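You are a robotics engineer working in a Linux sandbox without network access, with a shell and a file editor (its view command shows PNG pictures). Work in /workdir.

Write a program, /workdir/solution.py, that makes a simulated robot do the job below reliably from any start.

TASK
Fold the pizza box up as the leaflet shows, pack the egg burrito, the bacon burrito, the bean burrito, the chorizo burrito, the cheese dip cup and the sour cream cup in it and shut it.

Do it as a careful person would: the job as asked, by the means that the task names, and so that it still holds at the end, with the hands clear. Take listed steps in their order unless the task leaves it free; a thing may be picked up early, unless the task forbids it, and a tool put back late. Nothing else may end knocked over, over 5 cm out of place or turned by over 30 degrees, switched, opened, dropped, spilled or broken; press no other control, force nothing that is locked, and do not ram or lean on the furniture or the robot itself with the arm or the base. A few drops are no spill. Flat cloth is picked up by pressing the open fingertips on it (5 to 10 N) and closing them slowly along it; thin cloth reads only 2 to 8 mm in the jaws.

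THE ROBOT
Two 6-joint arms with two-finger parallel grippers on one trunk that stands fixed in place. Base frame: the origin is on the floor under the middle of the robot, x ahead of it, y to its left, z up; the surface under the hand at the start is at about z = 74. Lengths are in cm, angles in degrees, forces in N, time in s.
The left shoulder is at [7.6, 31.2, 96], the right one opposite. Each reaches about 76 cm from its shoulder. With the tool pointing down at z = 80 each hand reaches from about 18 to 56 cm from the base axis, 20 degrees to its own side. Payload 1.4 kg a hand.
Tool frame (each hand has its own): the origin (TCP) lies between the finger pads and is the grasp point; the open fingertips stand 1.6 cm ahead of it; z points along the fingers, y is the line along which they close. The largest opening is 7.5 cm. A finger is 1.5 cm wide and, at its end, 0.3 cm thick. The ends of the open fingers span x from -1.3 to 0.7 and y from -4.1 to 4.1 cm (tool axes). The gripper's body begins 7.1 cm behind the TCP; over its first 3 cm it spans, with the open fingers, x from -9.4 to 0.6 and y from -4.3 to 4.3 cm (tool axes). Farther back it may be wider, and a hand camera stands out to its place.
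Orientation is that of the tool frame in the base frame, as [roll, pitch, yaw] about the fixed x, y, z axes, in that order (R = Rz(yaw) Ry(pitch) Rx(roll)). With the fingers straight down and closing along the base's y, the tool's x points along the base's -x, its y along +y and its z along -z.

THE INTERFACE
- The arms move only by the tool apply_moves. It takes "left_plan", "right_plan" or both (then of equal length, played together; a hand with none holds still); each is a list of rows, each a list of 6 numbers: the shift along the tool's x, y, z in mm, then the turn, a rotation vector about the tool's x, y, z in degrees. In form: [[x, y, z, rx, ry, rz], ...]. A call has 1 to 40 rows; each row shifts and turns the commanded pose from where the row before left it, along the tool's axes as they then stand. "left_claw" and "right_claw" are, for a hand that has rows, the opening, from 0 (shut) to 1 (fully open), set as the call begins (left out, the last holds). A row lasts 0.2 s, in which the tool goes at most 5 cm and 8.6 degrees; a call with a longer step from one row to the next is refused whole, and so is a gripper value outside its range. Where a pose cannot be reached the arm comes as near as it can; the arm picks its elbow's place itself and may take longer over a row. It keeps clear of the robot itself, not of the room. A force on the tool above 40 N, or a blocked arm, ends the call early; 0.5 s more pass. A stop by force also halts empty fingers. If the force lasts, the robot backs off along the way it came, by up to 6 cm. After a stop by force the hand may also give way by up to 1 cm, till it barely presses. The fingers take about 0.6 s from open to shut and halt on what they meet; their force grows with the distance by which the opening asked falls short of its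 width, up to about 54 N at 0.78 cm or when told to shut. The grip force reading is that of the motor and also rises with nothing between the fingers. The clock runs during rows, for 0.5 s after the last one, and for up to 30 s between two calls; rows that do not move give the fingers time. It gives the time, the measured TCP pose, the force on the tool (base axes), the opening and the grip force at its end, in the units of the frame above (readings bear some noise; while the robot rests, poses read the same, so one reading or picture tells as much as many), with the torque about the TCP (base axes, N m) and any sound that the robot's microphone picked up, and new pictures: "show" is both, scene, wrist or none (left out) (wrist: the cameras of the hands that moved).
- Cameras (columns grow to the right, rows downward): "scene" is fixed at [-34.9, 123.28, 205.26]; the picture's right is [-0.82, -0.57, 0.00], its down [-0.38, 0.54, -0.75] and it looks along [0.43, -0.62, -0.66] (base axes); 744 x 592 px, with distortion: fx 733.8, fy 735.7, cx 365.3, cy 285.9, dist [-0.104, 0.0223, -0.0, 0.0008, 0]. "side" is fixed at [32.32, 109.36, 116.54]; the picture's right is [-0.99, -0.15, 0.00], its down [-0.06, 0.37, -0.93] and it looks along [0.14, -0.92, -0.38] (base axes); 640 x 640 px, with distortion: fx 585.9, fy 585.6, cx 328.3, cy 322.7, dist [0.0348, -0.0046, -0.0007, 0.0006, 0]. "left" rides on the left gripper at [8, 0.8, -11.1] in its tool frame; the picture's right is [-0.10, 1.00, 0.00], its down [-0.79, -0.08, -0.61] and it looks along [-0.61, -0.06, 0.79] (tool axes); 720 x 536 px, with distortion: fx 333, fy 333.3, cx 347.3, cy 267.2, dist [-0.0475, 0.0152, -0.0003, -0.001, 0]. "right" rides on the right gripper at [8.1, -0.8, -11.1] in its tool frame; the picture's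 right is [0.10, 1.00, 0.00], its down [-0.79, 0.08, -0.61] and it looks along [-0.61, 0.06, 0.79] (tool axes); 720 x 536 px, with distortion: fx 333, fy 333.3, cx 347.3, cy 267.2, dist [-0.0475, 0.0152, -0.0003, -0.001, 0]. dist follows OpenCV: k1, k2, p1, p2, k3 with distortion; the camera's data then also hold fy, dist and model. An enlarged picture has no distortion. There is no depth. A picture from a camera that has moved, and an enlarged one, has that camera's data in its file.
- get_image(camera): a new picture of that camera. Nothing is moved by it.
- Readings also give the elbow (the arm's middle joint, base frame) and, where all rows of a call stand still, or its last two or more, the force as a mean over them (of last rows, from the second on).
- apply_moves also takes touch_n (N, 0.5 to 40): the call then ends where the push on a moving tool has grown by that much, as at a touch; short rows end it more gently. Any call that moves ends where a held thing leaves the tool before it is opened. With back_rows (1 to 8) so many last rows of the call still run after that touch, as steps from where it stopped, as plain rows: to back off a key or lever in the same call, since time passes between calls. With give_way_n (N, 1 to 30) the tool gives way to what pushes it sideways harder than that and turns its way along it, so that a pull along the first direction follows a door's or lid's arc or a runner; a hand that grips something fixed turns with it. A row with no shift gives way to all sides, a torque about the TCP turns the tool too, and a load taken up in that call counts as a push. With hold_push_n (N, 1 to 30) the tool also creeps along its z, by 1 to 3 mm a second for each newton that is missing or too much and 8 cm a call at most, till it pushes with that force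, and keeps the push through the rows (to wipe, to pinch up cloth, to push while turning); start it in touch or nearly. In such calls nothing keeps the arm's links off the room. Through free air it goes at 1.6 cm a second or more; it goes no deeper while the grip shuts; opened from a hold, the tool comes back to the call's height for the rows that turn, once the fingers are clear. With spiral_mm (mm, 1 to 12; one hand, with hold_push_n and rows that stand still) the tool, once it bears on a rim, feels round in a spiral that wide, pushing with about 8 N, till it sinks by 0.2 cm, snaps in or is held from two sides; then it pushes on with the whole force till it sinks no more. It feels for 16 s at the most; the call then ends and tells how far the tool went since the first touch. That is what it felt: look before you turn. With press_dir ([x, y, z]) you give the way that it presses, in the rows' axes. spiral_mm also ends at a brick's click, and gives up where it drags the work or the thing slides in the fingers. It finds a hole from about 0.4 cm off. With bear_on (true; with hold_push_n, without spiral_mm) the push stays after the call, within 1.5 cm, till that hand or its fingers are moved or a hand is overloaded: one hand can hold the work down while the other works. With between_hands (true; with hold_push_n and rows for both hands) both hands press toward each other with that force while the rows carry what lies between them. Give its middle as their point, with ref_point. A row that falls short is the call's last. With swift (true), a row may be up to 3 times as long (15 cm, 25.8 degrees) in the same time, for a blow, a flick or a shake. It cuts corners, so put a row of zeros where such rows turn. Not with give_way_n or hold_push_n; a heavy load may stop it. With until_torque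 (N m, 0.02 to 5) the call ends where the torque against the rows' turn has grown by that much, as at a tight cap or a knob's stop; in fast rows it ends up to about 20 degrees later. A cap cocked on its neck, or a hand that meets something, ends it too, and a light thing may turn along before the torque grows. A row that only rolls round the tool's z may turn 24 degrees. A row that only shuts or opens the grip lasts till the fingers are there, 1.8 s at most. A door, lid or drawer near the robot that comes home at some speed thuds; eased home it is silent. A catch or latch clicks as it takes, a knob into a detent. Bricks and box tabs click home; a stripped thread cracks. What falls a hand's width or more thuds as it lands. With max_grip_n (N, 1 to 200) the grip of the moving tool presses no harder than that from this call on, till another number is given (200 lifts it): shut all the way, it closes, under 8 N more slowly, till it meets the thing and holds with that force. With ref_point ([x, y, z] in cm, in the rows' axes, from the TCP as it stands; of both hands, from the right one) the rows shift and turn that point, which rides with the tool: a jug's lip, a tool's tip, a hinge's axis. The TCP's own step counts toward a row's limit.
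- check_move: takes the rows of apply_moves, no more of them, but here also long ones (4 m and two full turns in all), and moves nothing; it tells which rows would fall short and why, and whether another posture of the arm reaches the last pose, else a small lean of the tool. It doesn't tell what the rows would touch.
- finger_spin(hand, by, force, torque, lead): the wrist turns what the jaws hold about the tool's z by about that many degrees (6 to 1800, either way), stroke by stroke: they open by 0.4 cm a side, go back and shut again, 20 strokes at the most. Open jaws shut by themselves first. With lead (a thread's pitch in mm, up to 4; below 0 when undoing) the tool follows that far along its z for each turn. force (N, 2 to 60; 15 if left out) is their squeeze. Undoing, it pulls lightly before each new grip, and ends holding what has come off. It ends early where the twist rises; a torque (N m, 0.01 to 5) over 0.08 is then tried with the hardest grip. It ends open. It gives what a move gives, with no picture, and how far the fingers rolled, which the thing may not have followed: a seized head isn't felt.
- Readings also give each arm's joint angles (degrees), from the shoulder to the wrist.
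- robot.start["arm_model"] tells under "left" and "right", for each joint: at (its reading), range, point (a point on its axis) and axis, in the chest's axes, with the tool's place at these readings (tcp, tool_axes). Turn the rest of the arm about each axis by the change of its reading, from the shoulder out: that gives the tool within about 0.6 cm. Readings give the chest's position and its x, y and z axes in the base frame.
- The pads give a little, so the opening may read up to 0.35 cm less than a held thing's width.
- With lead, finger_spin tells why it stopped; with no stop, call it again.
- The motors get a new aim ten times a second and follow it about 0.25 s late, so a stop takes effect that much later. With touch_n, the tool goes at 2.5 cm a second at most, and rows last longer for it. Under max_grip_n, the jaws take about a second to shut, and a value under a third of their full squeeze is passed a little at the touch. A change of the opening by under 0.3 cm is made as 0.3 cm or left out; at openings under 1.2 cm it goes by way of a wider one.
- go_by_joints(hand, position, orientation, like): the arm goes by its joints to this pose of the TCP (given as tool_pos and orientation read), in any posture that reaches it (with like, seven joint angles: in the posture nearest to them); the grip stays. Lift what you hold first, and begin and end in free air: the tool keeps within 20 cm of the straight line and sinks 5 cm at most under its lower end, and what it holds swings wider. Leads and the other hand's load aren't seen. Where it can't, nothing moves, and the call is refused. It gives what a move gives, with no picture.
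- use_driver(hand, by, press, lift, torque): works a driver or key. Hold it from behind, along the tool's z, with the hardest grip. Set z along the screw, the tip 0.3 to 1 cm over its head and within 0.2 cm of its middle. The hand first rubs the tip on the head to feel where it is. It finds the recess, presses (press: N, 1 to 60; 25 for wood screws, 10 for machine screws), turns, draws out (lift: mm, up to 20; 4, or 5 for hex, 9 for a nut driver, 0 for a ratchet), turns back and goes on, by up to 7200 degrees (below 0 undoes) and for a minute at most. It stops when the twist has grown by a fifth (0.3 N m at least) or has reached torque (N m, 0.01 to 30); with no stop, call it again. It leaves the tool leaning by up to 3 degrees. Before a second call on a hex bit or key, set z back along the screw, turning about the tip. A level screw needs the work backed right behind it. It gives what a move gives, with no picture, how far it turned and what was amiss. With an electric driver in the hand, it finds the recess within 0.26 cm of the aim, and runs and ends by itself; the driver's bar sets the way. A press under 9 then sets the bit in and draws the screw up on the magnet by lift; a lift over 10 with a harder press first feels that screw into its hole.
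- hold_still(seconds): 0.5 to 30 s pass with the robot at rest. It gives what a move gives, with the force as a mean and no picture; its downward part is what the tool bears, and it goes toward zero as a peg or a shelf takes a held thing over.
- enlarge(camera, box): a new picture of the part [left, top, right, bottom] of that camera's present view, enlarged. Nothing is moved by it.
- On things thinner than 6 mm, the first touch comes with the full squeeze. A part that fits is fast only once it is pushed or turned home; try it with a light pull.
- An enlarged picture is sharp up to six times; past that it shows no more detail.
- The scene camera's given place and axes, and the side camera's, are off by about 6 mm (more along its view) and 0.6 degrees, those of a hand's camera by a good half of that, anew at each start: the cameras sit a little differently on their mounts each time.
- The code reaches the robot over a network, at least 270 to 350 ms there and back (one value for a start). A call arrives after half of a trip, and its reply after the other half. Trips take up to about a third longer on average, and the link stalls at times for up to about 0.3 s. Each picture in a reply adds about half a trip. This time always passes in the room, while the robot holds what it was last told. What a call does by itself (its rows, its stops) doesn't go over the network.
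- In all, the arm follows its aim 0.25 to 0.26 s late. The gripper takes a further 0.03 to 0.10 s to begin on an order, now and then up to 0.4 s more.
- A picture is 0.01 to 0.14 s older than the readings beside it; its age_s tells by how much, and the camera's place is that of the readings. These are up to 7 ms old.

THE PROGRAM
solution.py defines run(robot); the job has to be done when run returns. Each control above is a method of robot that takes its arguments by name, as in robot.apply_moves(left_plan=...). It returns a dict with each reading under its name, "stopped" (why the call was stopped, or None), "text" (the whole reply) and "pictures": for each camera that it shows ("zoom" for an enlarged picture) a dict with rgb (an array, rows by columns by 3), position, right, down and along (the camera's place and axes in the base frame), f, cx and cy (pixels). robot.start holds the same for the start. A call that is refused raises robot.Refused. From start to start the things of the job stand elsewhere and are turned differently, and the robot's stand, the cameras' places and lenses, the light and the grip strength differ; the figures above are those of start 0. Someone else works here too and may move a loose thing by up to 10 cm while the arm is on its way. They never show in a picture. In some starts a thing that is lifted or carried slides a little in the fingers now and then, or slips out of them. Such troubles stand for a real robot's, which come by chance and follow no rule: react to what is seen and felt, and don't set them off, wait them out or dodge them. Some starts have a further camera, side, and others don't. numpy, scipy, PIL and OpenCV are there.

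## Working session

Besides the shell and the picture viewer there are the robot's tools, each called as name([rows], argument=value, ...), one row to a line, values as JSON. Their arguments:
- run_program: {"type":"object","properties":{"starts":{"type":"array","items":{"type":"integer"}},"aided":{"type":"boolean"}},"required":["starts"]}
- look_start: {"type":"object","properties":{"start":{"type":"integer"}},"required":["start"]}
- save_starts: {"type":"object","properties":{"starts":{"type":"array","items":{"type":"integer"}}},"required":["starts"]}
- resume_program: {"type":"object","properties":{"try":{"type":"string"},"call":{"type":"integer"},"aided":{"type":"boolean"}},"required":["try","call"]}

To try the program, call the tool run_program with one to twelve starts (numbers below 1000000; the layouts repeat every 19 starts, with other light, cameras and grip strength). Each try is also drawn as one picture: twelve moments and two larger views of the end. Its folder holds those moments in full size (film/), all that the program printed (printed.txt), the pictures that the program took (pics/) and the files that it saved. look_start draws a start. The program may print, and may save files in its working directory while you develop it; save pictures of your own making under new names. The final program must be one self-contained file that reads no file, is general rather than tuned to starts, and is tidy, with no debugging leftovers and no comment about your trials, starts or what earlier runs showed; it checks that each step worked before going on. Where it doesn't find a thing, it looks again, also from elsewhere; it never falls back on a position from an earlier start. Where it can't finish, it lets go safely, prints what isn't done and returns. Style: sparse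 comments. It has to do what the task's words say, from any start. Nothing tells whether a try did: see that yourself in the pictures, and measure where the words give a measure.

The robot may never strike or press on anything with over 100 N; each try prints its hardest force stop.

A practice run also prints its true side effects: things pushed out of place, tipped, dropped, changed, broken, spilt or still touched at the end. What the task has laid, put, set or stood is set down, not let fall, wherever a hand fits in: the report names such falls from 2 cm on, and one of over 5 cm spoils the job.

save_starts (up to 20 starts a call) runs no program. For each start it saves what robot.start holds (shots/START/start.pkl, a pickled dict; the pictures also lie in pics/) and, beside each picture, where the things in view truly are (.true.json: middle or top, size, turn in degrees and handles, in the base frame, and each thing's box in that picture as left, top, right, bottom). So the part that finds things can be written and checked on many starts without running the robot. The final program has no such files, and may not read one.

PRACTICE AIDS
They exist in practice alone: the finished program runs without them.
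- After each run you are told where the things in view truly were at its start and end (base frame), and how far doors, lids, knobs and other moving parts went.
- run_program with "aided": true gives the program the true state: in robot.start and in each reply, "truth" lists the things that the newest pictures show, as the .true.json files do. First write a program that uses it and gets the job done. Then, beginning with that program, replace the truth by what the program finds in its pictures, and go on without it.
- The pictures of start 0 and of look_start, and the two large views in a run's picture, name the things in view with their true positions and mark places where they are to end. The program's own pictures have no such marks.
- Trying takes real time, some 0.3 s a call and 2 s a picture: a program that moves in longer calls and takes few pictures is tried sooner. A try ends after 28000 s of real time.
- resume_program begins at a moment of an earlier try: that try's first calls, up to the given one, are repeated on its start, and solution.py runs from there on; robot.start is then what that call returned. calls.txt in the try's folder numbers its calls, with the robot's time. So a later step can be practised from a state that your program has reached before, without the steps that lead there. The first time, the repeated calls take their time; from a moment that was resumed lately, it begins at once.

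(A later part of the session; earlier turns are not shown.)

```bash
cd /workdir; ls dev/src; wc -l dev/src/*.py; ls runs | tail -15; cat solution.py
```

```text
1_geom.py
2_vision.py
3_arm.py
4_cell.py
5_eyes.py
6_hands.py
7_tray.py
8_lid.py
9_pack.py
z_job.py
   150 dev/src/1_geom.py
   319 dev/src/2_vision.py
   165 dev/src/3_arm.py
   229 dev/src/4_cell.py
   218 dev/src/5_eyes.py
   237 dev/src/6_hands.py
   214 dev/src/7_tray.py
   179 dev/src/8_lid.py
   162 dev/src/9_pack.py
    94 dev/src/z_job.py
  1967 total
079_start17
079_start2
079_start7
080_start1
080_start10
080_start12
080_start13
080_start15
080_start16
080_start18
080_start3
080_start4
080_start5
080_start6
080_start8
import sys; sys.path.insert(0,'/workdir/dev')
from aid import *
def run(robot):
    s=J(robot); s.peek=('shut','roll_over'); s.peek_cam='scene'; s.show=(*FRONT,*LID,*BACK_EARS); s.most={'locking':3,'folding':3,'shutting':2,'raising':7}; s.limit=2700
    s.stages('explore','fold_tray','fold_lid','fill','close')
```

```bash
cd /workdir; cat dev/src/7_tray.py
```

```text
# ---------------------------------------------------------------- folding the tray

WALL = 5.55
HEEL = np.array([-9.4, 0, -7.1])
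FLAT_SPOT, TRAY_SPOT = np.array([38, 0, 0.]), np.array([39, -11, 0.])


def near_spots(spot, *changes):
    return spot + np.column_stack(grid(*changes))


class Tray(Hands):
    """The leaflet's steps up to the locked front wall."""

    def wedge_plan(self, arm, wall):
        along, sign, lean = grid((0, -3.5, 3.5, -7, 7), (1, -1), range(-30, 31, 5))
        crease = self.frames_of(wall, [0])[0]
        hands = Astride(arm, crease @ pose(np.outer(along, U)), sign, lean)
        steps = ((4, 6.4, -12, 0), (.3, 6.4, -12, 3), (0, 5.85, -3, 25), (0, 5.5, 18, 24), (0, 5.2, 45, 9), (0, 0, 0, 8), (0, 0, 45, 5))
        ways = np.stack([hands.pose(UP * high, width, roll) for high, width, roll, _ in steps], 1)
        spots = np.stack([hands.finger(step[1]) for step in steps], 1)
        overhang = np.maximum(1.5 - self.inland(at(hands.crease, V * (WALL + 1))), 0)
        cost = abs(lean) * .05 + abs(along) * .1 + overhang * 10 + 30 * (overhang > .7)
        best, score = self.choose(arm, ways, cost, np.outer([step[3] for step in steps], -UP), spots,
                                  others=[], opening=5., skip=[wall, 'base'])
        return score, Astride(arm, crease @ pose(U * along[best]), sign[best], lean[best])

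    def catch_edge(self, hand):
        """Bring the outer fingertip against the wall's edge and press both down. Gives the roll at which they bear alike."""
        arm, width, point = hand.arm, WALL + .9, np.array([0, WALL + .95, -CARD])
        outer = Astride(arm, hand.crease, hand.sign, hand.lean, True)
        self.travel(arm, outer.pose(point + UP * 4, width, -12), width)
        hand.crease = outer.crease = self.aim(arm, hand.crease)
        self.move(arm, outer.pose(point + UP * 1.2, width, -12), 3)
        point[:2] += .7 * (point - outer.point())[:2]
        self.move(arm, [outer.pose(point - UP * .7, width, -12), outer.loaded(point - UP * .4, width, -12, 3)], (6, 2))
        point, inward = outer.point(), 2.5
        for rows in (6, 3, 3, 3):
            self.move(arm, outer.loaded(point - V * 1.8, width, -12, 3, inward), rows)
            moved = (point - outer.point())[1]
            if moved > 1.5:
                break
            inward += min(1.2, (2 - moved) * 1.2)
        roll, outer_bore = -6., False
        point = outer.point() + width * (UP * sin(6) - V)
        for rows in (8, *[1] * 11):
            self.move(arm, hand.loaded(point, width, roll, 25, 2, 0), rows)
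            twist = hand.sign * arm.twist[0]
            if twist > -.1 and outer_bore:
                break
            outer_bore |= twist < -.3
            if roll < -17:
                raise Failed('the outer finger found nothing to bear on')
            change = -2. if not outer_bore else 1.2 if twist < -.55 else .5
            roll += change
            point -= UP * sin(change) * width / 2
        return point, roll - max(0, twist - .1)

    def wedge(self, hand):
        """Raise a flat wall: pin its crease with one finger and lever its edge up with the other, then pinch and fold it."""
        arm = hand.arm
        point, level = self.catch_edge(hand)
        self.move(arm, hand.loaded(point, WALL + .7, level, 25, 2, 0), 4, 0, 7)
        point, width, roll = hand.point(point), arm.opening, 27
        self.move(arm, [hand.loaded(point, width, level, 25, 3, .1), hand.loaded(point + V * .2, width - .2, level + 3, 25, 4),
                        hand.loaded(point + V * (width - WALL), WALL, level + roll, 24, 3)], (3, 5, 8), 0, 15)
        home = point[1]
        for width, squeeze in ((7.2, 17), *[(6.2, 24)] * 4):
            point = hand.point(point)
            back = V * np.clip(point[1] - home + roll / 40, 0, 2.5)
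            self.move(arm, [hand.loaded(point - back, width, level + roll, 14, -1), hand.loaded(point - back, width, level - 2, 20)],
                      (2, roll // 7 + 1), width, 200)
            point = hand.point(point)
            self.move(arm, hand.loaded(point, 5.4, level, 23), 3, 0, squeeze)
            if arm.opening < 1.5:
                break
            if arm.opening > 5.6:
                point = hand.point(point)
                self.move(arm, hand.loaded(point + V * .4, 5.3, level, 23, 1), 3, 5., 200)
            point, width, roll = hand.point(point), arm.opening + .25, 45
            self.move(arm, [hand.loaded(point, width, level + 18, 21), hand.loaded(point, width, level + roll, 14, -1)], (5, 7), 0, squeeze)
            if arm.grip < 4 or arm.opening < 3.9:
                break
        self.move(arm, hand.loaded(hand.point(point), 0, level + 45, 12), 4, 0, 40)
        point = hand.point(point)
        self.move(arm, [hand.loaded(point, 0, level + 49, 5), hand.pose(point, 0, level)], (4, 8))
        self.lift_off(arm, 5.5)

    def side_wall(self):
        """Raise one of the side walls that still lie flat."""
        def plan():
            plans = [(*self.wedge_plan(arm, wall), wall) for wall in lying for arm in self.arms]
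            return max(plans, key=lambda one: min(one[0], 0) + .2 * one[0] + (one[2] == SIDES[0]))

        lying = [wall for wall in SIDES if self.angle(wall) < 50]
        yaws = (0, 10, -10) if len(lying) == 1 else self.spot[2:]
        self.arrange(lambda: plan()[0], near_spots(FLAT_SPOT, (0, -2.5, 2.5, -5, 5, 7, 9), (0, -4), yaws))
        score, hand, wall = plan()
        self.viable(hand.arm, (score, None))
        self.park(self.other(hand.arm))
        self.wedge(hand)
        self.expect(wall, 40)
        self.inspect(hand.arm, wall)

    def square_up(self, panels):
        """Overfold side walls or front ears while the other hand holds the card down."""
        arm, holder = self.right, self.left
        alongs, newtons = ((7, 9, 13.4, 19), 25) if panels[0] in SIDES else ((19, 25, 13.4), 14)
        way_of, fold = (self.sweep_way, self.overfold) if panels[0] in SIDES else (self.pinch_way, self.pinch_fold)
        self.arrange(lambda: min(way_of(arm, panel, [])[0] for panel in panels), near_spots(FLAT_SPOT, (0, -2.5, 2.5), (0, -4, 4), (0, 8, -8)))
        sweeps = [T for panel in panels for T in way_of(arm, panel, [])[1][1::2]]
        swept = [block for angle in (105, 130, 155) for block in self.panel_blocks(
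            ['base', *FRONT, *LID], np.where(np.isin(NAMES, panels), angle, self.angles))]
        plan = self.press_way(holder, alongs, newtons, sweeps, swept)
        self.park(arm)
        self.press(holder, plan, newtons)
        for panel in panels:
            fold(arm, panel)
        self.lift_off(holder)
        self.park(holder)
        self.inspect(arm, *panels)

    def front_way(self, arm, steps, alongs, leans, outer):
        """A hand across the front crease, and its way through the steps: outward, up, opening, roll, force outward and up."""
        along, sign, lean = grid(alongs, (1, -1), leans)
        crease = self.frames_of('front', [0])[0]
        hands = Astride(arm, crease @ pose(np.outer(along, U)), sign, lean, outer)
        ways = np.stack([hands.pose((0, out, up), width, -roll) for out, up, width, roll, *_ in steps], 1)
        spots = np.stack([hands.finger(step[2]) for step in steps], 1)
        forces = np.array([(0, *step[4:]) for step in steps]) @ rot(crease).T
        best, score = self.choose(arm, ways, abs(lean) * .04, forces, spots, others=[], opening=6., skip=FRONT + FRONT_EARS * (not outer), free=6)
        return score, arm.pushing(ways[best], forces, spots[best])

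    def hold_side(self, holder, avoid, moves=()):
        return self.grip_wall(holder, self.wall_way(holder, SIDES, (5, 8), moves, list(avoid)))

    def front_wall(self):
        """Tip the blank to get a finger under the front wall, and raise it."""
        arm, holder = self.right, self.left
        steps = [(15, 7, 7, 45, 0, 0), (13.4, 1.6, 7, 45, 0, 0), (9.8, 1.6, 7, 45, -1.5, 0)]
        steps += [(radius * cos(angle), radius * sin(angle), 7, 45, -along * cos(angle) - across * sin(angle), across * cos(angle) - along * sin(angle))
                  for angle, radius, along, across in ((20, 9.5, 1, 2.5), (30, 8.8, .7, 3), (40, 8, .5, 3.5), (55, 7.3, 0, 4),
                                                       (70, 6.9, 0, 4.5), (82, 6.7, 0, 4.5), (91, 6.7, 0, 4.5))]
        way = self.viable(arm, self.front_way(arm, steps + [(9, 6.2, 7, 45, 0, 0), (14, 9, 7, 45, 0, 0)], (0,), range(-30, 31, 10), True))
        self.park(arm)
        grip = self.hold_side(holder, way[3::3], [pose(UP * 6)])
        self.travel(arm, way[0], 7.)
        way = self.aim(arm, way)
        self.move(arm, way[1], 4)
        self.move(holder, pose(UP * 6) @ grip, 6)
        self.move(arm, way[2], 6)
        self.move(holder, [grip, holder.pushing(grip, -UP * 12)], (6, 5))
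        self.move(arm, way[3:-2], 4)
        self.move(arm, way[-2:], (6, 2))
        self.expect('front', 46)
        self.lift_off(holder, 4.)
        self.park(holder)
        self.inspect(arm, *FRONT)

    def over_steps(self):
        """Steps for the inner finger that stands the front wall up and rolls the inner wall over into the tray."""
        def step(front, fold, newtons):
            out, up = 5.8 * cos(front) + 4.6 * cos(front + fold), 5.8 * sin(front) + 4.6 * sin(front + fold)
            return (out - .3, up, np.interp(fold, (105, 150), (6.6, 4.5)), 15 - max(fold - 90, 0) * .15,
                    -newtons * sin(front + fold), newtons * cos(front + fold))

        front, fold = self.angle('front'), min(self.angle('top') + self.angle('inner'), 90)
        steps = [step(*x) for x in zip(np.linspace(front - 16, 88, 4), [fold] * 4, (0, 1, 2, 3))]
        steps += [step(90, angle, 4.7) for angle in np.linspace(fold + 15, 150, 9)]
        return [(steps[0][0] + 2, steps[0][1] + 5, *steps[0][2:]), *steps]

    def roll_way(self, arm):
        return self.front_way(arm, self.over_steps() + [(-.8, 2.2, .9, 0, 0, 0)], (5.5,), (24,), False)

    def roll_over(self, arm):
        """Roll the inner wall down into the tray. Gives the pose for pinching it on."""
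        for _ in range(4):
            way = self.viable(arm, self.roll_way(arm))
            self.travel(arm, way[0], 6.6)
            way = self.aim(arm, way)
            for part, opening in ((slice(1, -4), 6.6), (slice(-4, -2), 5.6), (slice(-2, -1), 4.5)):
                self.move(arm, way[part], 3, opening)
            if at(arm.pose, TIP)[2] < TABLE + 4.4:
                return way[-1]
            # While its creases are stiff it lands on the ears; they get out of its way once the wall has sprung back.
            self.move(arm, way[[-5, -7, -9, 3, 2, 1]], 3, 6.6)
            self.move(arm, way[0])
            for panel, angle in zip(FRONT, (54, 35, 14)):
                self.expect(panel, angle)
        raise Failed('the inner wall does not go down')

    def lock_front(self):
        """Roll the inner wall over the ears, pinch it on, and press its tabs into their slots with the heel of the hand."""
        arm, holder = self.right, self.left
        self.arrange(lambda: self.roll_way(arm)[0], near_spots(FLAT_SPOT, (0, -2.5, 2.5), (0, -4), (0, 8, -8)))
        way = self.viable(arm, self.roll_way(arm))
        self.park(arm)
        self.press(holder, self.press_way(holder, (13.4, 19, 25), 20, list(way[4::3])), 20)
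        pinch, self.clicks = self.roll_over(arm), 0
        seat = pose(UP * (TABLE + 5.7 - at(pinch, HEEL)[2])) @ pinch
        for most in (23, 26, 28):
            self.move(arm, pinch, 8, 0, 25)
            self.move(arm, pinch, 5, .75, 200)
            for newtons in (8, 16, most):
                self.move(arm, arm.within(arm.pushing(seat, -UP * newtons, HEEL)), 5)
            self.set_grip(arm, 2.)
            if self.clicks > 1:
                break
        self.lift_off(arm, 4.)
        for panel in FRONT:
            self.expect(panel, 90)
        self.lift_off(holder)
        self.park(holder)
        self.inspect(arm, *FRONT)
```

```bash
cd /workdir; cat dev/src/8_lid.py; cat dev/src/z_job.py
```

```text
# ---------------------------------------------------------------- folding the lid


class Lid(Tray):
    """The leaflet's steps for the back wall, the lid, its wings and its flap."""

    @property
    def slope(self):
        return self.angle('back') + self.angle('lid')

    def bring(self, spots, merit):
        """Take the front wall, unless it is held already, and bear down on it where merit(the holder's poses) is best."""
        holder = self.right
        if not .3 < holder.opening < 2:
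            self.park(self.left)
            self.grip_wall(holder, self.wall_way(holder, ['front'], (0, -4, 4), (), []))
        grip = inverse(self.box) @ holder.pose
        spot = self.best_spot(spots, lambda: min(1, merit([self.box @ grip]), 10 * self.own_room(holder, self.box @ grip, 1., [])[0]))
        self.carry(holder, spot, 8)
        self.inspect(self.left, *(('back',) if self.slope > 4 else BACK_EARS))

    def squeeze_way(self, arm, ear, others=None):
        """The way of an open hand that runs along the side wall and takes the ear with it."""
        side = -1 if ear == BACK_EARS[0] else 1
        points = np.array([(side * (10.15 - inward), v, z) for inward, v, z in ((.5, 13.8, 9), (.5, 13.8, 2.7), (.5, 8.2, 2.7), (.3, 6.8, 2.7))])
        heading, lean = grid((-90, 90), range(-28, 29, 7))
        R = upright(heading) @ turn(V, lean)
        edges = spin(R[:, None], SHUT_FINGERS * [1, 0, 1] - TIP)
        lead = np.where(edges[..., 2] < 2.8, edges[..., 1], 0).min(1)
        ways = self.box @ touch(points - lead[:, None, None] * V, R[:, None])
        best, score = self.choose(arm, ways, abs(lean) * .05, others=others, opening=7., skip=[ear, PANELS[ear][0]])
        return score, ways[best]

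    def squeeze_ear(self, arm, ear):
        """Press a folded back ear nearly flat against its side wall, so that it springs back clear of the back wall."""
        way = self.viable(arm, self.squeeze_way(arm, ear))
        self.travel(arm, way[0], 7.)
        way = self.aim(arm, way)
        self.move(arm, way[1], 4)
        pushes = arm.pushing(way[2:4], self.box[:3, 1] * -2)
        self.move(arm, pushes[0], 8)
        self.move(arm, pushes[1], 4, 4.5)
        self.move(arm, way[3], 6, 1.2)
        self.move(arm, way[[3, 2, 1]], (3, 2, 4), 7.)
        self.move(arm, way[0], 3)
        self.expect(ear, 88)

    def back_ears(self, ears):
        arm = self.left
        spots = np.vstack([self.spot, near_spots(FLAT_SPOT, (0, -2.5, 2.5), (0, -4, 4), (0, 8, -8))])
        self.bring(spots, lambda held: min(way(arm, ear, held)[0] for ear in ears for way in (self.pinch_way, self.squeeze_way)))
        for ear in ears:
            if self.angle(ear) < 60:
                self.pinch_fold(arm, ear)
            self.squeeze_ear(arm, ear)
        self.inspect(arm, *ears)

    def lid_way(self, slopes, radius):
        """Ways of a shut hand that pushes the lid from behind, while the lid stands at these slopes."""
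        slopes = np.array(slopes, float)
        angles = np.tile(self.angles, (len(slopes), 1))
        angles[:, NAMES.index('back')] = np.minimum(slopes * .85, 90)
        angles[:, NAMES.index('lid')] = slopes - angles[:, NAMES.index('back')]
        frames = self.box @ panel_frames(angles)[:, NAMES.index('lid')]
        u, swing, roll, least = grid((0, -4, 4), range(-45, 46, 15), range(0, 360, 15), (25, 35, 45))
        drop = np.clip(slopes - 90, least[:, None], 55)
        R = rot(self.box) @ turn(UP, swing[:, None]) @ turn(U, drop - 90) @ turn(UP, roll[:, None]) @ DOWN
        ways = touch(at(frames, u[:, None, None] * U + np.multiply.outer(radius, V) - UP * .5), R)
        return ways, abs(swing) * .015 + abs(u) * .1 + least * .02 + 2 * abs(R[:, 0, 2, 0]), frames[:, :3, 2]

    def raise_way(self, arm):
        ways, cost, normals = self.lid_way(np.linspace(12, 95, 7), 22.5 if self.angle('flap') < 20 else 18.3)
        ways = np.concatenate([pose(self.box[:3, 1] * 7 + UP) @ ways[:, :1], ways], 1)
        best, score = self.choose(arm, ways, cost, others=[], skip=LID)
        return score, ways[best], normals

    def raise_lid(self):
        """Tip the box to get a finger under the lid, and stand the back wall up with it."""
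        arm, holder = self.left, self.right
        self.bring(near_spots(TRAY_SPOT, (0, -2.5, 2.5), (0, -3, 3), (0, 8)), lambda held: self.raise_way(arm)[0])
        *plan, normals = self.raise_way(arm)
        way, grip = self.viable(arm, plan), holder.pose
        tilted = self.box @ pose(V * -10.8, turn(U, 16 - min(self.slope, 8))) @ pose(V * 10.8) @ inverse(self.box) @ grip
        self.travel(arm, way[0], 0)
        self.move(holder, [grip, blend(grip, tilted, .5), tilted], 4)
        self.move(arm, way[1], 6)
        self.move(holder, [blend(grip, tilted, .5), grip, holder.pushing(grip, -UP * 8)], 4)
        self.move(arm, arm.pushing(way[2:], normals[1:]), 3)
        self.move(arm, way[-2::-1], 2)
        self.expect('back', 18)
        self.expect('lid', 2)
        self.inspect(arm, 'back')

    def lid_edge(self, panel):
        """Crease a wing or the flap while the other hand holds the front wall."""
        arm = self.left
        self.bring(near_spots(TRAY_SPOT, (0, -3, 3), (0, -4), (0, -4, 4, -8, 8, -12, 12)), lambda held: self.pinch_way(arm, panel, held)[0])
        self.pinch_fold(arm, panel)
        self.inspect(arm, panel)

    def rocked(self, degrees):
        """The box's place once the tray has tipped back about its rear crease."""
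        tipped = self.box @ pose(V * 10.66, turn(U, -degrees)) @ pose(V * -10.66)
        return np.array([*pos(tipped), self.place[3] - degrees, *self.place[4:]])

    def lid_press_way(self, holder, wings):
        """The way of a shut hand that presses the lid flat on the table, clear of the hand at the wings."""
        place = self.place
        frames = np.array([box_pose(self.rocked(self.slope * share)) for share in np.linspace(0, 1, 5)])
        frames = frames @ panel_frames(self.angles)[NAMES.index('lid')]
        self.place = self.rocked(self.slope)
        sweeps = [self.sweep_way(self.other(holder), wing, []) for wing in wings]
        R, lean = stances((0, 12, 24, 36, 45))
        u, s = grid((0, -2, 2), (9, 6, 3))
        spots = at(frames, np.column_stack([u, s, u * 0 + .2])[:, None])
        spots = np.concatenate([spots[:, :1] + UP * 4, spots], 1)
        ways = touch(spots[:, None], R[:, None]).reshape(-1, 6, 4, 4)
        best, score = self.choose(holder, ways[:, [0, -1]], (lean * .02 + (9 - s[:, None]) * .2).ravel(), np.outer([0, -22], UP),
                                  others=[T for sweep in sweeps for T in sweep[1][1::3]], skip=['lid'])
        self.place = place
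        return min(score, *(sweep[0] for sweep in sweeps)), ways[best]

    def square_wings(self, wings):
        arm, holder = self.left, self.right
        way = self.viable(holder, self.lid_press_way(holder, wings))
        self.park(arm)
        self.travel(holder, way[0], 0)
        self.move(holder, [*way[1:], holder.pushing(way[-1], -UP * 22)], 3)
        self.place = self.rocked(self.slope)
        for wing in wings:
            self.overfold(arm, wing)
        self.park(arm)
        self.move(holder, way[::-1], 2)
        self.place = place_of(self.rocked(self.place[3])[[0, 1, 5]])
        self.park(holder)
        self.inspect(arm, 'back', *WINGS)

    def tuck_way(self):
        """Ways of a shut hand whose flat side pushes the flap's edge in behind the front wall."""
        u, swing, lean = grid((0, 3, -3, 5, -5), (0, -12, 12), range(-30, 31, 10))
        R = rot(self.box) @ turn(V, lean) @ upright(90 + swing)
        points = u[:, None, None] * U + [(0, -17, 12), (0, -14, 7.8), (0, -12.3, 7.6), (0, -11.2, 7.), (0, -10.1, 6.6), (0, -9., 6.5)]
        return touch(at(self.box, points), R[:, None], (.55, 0, 1.6)), abs(u) * .1 + abs(swing) * .05 + abs(lean) * .03

    def shut(self):
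        """Swing the lid over with one hand, tuck the flap in with the other, and press the lid and the front wall home."""
        arm, tucker = self.left, self.right
        slopes = np.array([22, 35, 50, 70, 90, 110, 130, 150, 160, 170, 180.])
        slopes = np.r_[max(self.slope - 7 - self.slope / 10, 4), np.maximum(slopes, min(self.slope, 150))]
        radii = np.interp(slopes, (22, 50, 90, 130, 150), (18.3, 17.5, 15, 11, 10))
        tucks, cost = self.tuck_way()
        tuck = tucks[self.pick_way(tucker, tucks, cost, skip=NAMES, others=[])]
        ways, cost, normals = self.lid_way(slopes, radii)
        ways = np.concatenate([pose(self.box[:3, 1] * 6 + UP * 2) @ ways[:, :1], ways], 1)
        apart = self.own_room(arm, ways[:, -3:], 0, [tuck[-1]])[0].min(1)
        way = ways[self.pick_way(arm, ways, cost - np.minimum(apart, 1) * 3, others=[], skip=LID)]
        loaded = arm.pushing(way[1:], normals * (22 / radii)[:, None])
        self.park(tucker)
        self.travel(arm, way[0], 0)
        self.move(arm, way[1], 6)
        self.move(arm, loaded[1:9], 3)
        self.expect('back', 90)
        self.expect('lid', 60)
        self.travel(tucker, tuck[0], 0)
        self.move(arm, loaded[9], 3)
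        self.settle(tucker, tuck[1])
        self.move(tucker, tucker.pushing(tuck[2:], np.outer((.5, 2, 3.5, 5), self.box[:3, 1])), 5)
        self.move(arm, arm.pushing(way[[11, 11, 12]], normals[[10, 10, 11]] * np.array([[6], [9], [9]])), 6)
        self.move(tucker, pose(UP * 1.5) @ tuck[-2], 3)
        self.move(arm, arm.pushing(way[-1], normals[-1] * 15), 4)
        rim = pose(self.box[:3, 1] * .5 - UP * .8) @ tuck[-2]
        self.settle(tucker, pose(UP * 1.2) @ rim)
        self.move(tucker, tucker.pushing(np.array([rim] * 3), np.outer((-8, -24, 0), UP)), 5)
        self.move(tucker, tuck[0], 3)
        self.lift_off(arm)
        self.expect('lid', 90)
        self.expect('flap', 90)
        self.park(arm)
        self.inspect(tucker, 'lid', 'flap')
# ---------------------------------------------------------------- the job

class Job(Packer):
    """The steps in their order, each tried again until it is seen to have worked."""

    def below(self, panels, angle):
        return [panel for panel in panels if self.angle(panel) < angle]

    def let_go(self):
        """Both hands off the work; one that the other is in the way of gets a second turn."""
        low = [arm for arm in sorted(self.arms, key=lambda one: -pos(one.pose)[2]) if pos(arm.pose)[2] < TABLE + 14]
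        for arm in low * 2:
            with suppress(Failed):
                if arm in low:
                    self.lift_off(arm, 4.5 if .08 < arm.opening < 4.5 else None)
                    low.remove(arm)
        if self.place is not None:
            self.place = place_of(self.spot)
        for arm in self.arms:
            self.park(arm)

    def achieve(self, what, missing, step, panels=(), tries=4, needed=True):
        upset, before = False, None
        for attempt in range(tries + 1):
            try:
                if upset:
                    self.let_go()
                    self.inspect(self.right, *panels)
                upset, lack = False, missing()
                self.misses, before = (self.misses + 1) * (lack == before), lack
                if not lack:
                    return
                if attempt < tries:
                    step()
            except Failed as trouble:
                print(f'{what}: {trouble}')
                upset = True
        self.misses = 0
        if needed:
            raise Failed(what)

    def go_to(self, spot):
        def best():
            return self.best_spot(near_spots(spot, (0, -2, 2, -4), (0, -3, 3), (0, 6, -6, 12)), lambda: 0)

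        self.achieve('moving the box', lambda: norm((best() - self.spot) / [1, 1, 2]) > 2.5, lambda: self.shift_box(best()), needed=False)

    def square(self, what, panels, least, needed=True):
        self.achieve(what, lambda: self.below(panels, least), lambda: self.square_up(self.below(panels, least)), panels, 2 + 2 * needed, needed)

    def fold_tray(self):
        self.achieve('clearing the table', self.in_the_way, self.clear_one, tries=12, needed=False)
        self.achieve('raising the side walls', lambda: self.below(SIDES, 50), self.side_wall, SIDES, 12)
        self.go_to(FLAT_SPOT)
        self.square('squaring the side walls', SIDES, 79, False)
        self.square('folding the front ears', FRONT_EARS, 66)
        self.achieve('raising the front wall', lambda: self.below(['front'], 28), self.front_wall, FRONT)
        self.achieve('locking the front wall', lambda: self.angle('front') < 78 or sum(map(self.angle, FRONT)) < 245,
                     self.lock_front, FRONT)
        self.firm = SIDES + FRONT_EARS + FRONT
        for panel in self.firm:
            self.expect(panel, 90)

    def fold_lid(self):
        self.achieve('folding the back ears', lambda: self.below(BACK_EARS, 81), lambda: self.back_ears(self.below(BACK_EARS, 81)), BACK_EARS)
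        self.achieve('raising the back wall', lambda: self.slope < 11, self.raise_lid, ['back'])
        for panel in (*WINGS, 'flap'):
            self.achieve(f'folding the {panel}', lambda: self.below([panel], 30), lambda: self.lid_edge(panel), [panel])
        self.bring(near_spots(TRAY_SPOT, (0, -2, 2), (0, -3, 3), (0, 6, -6)), lambda held: 0)
        self.let_go()
        self.achieve('squaring the wings', lambda: self.below(WINGS, 82), lambda: self.square_wings(self.below(WINGS, 82)), WINGS, 3, False)
        self.achieve('raising the back wall', lambda: self.slope < 9, self.raise_lid, ['back'])
        self.let_go()

    def fill(self):
        self.go_to(TRAY_SPOT)
        for name in SIZES:
            self.achieve(f'packing the {name}', lambda: name not in self.packed, lambda: self.pack(name), tries=6)

    def close(self):
        self.achieve('shutting the box', lambda: self.slope < 172, self.shut, ['lid'])

    def work(self):
        try:
            for stage in (self.explore, self.fold_tray, self.fold_lid, self.fill, self.close):
                stage()
        except (Failed, self.robot.Refused) as trouble:
            print(f'Not done: {trouble}, and what comes after it.')
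        with suppress(Failed, self.robot.Refused):
            self.let_go()


def run(robot):
    Job(robot).work()
```

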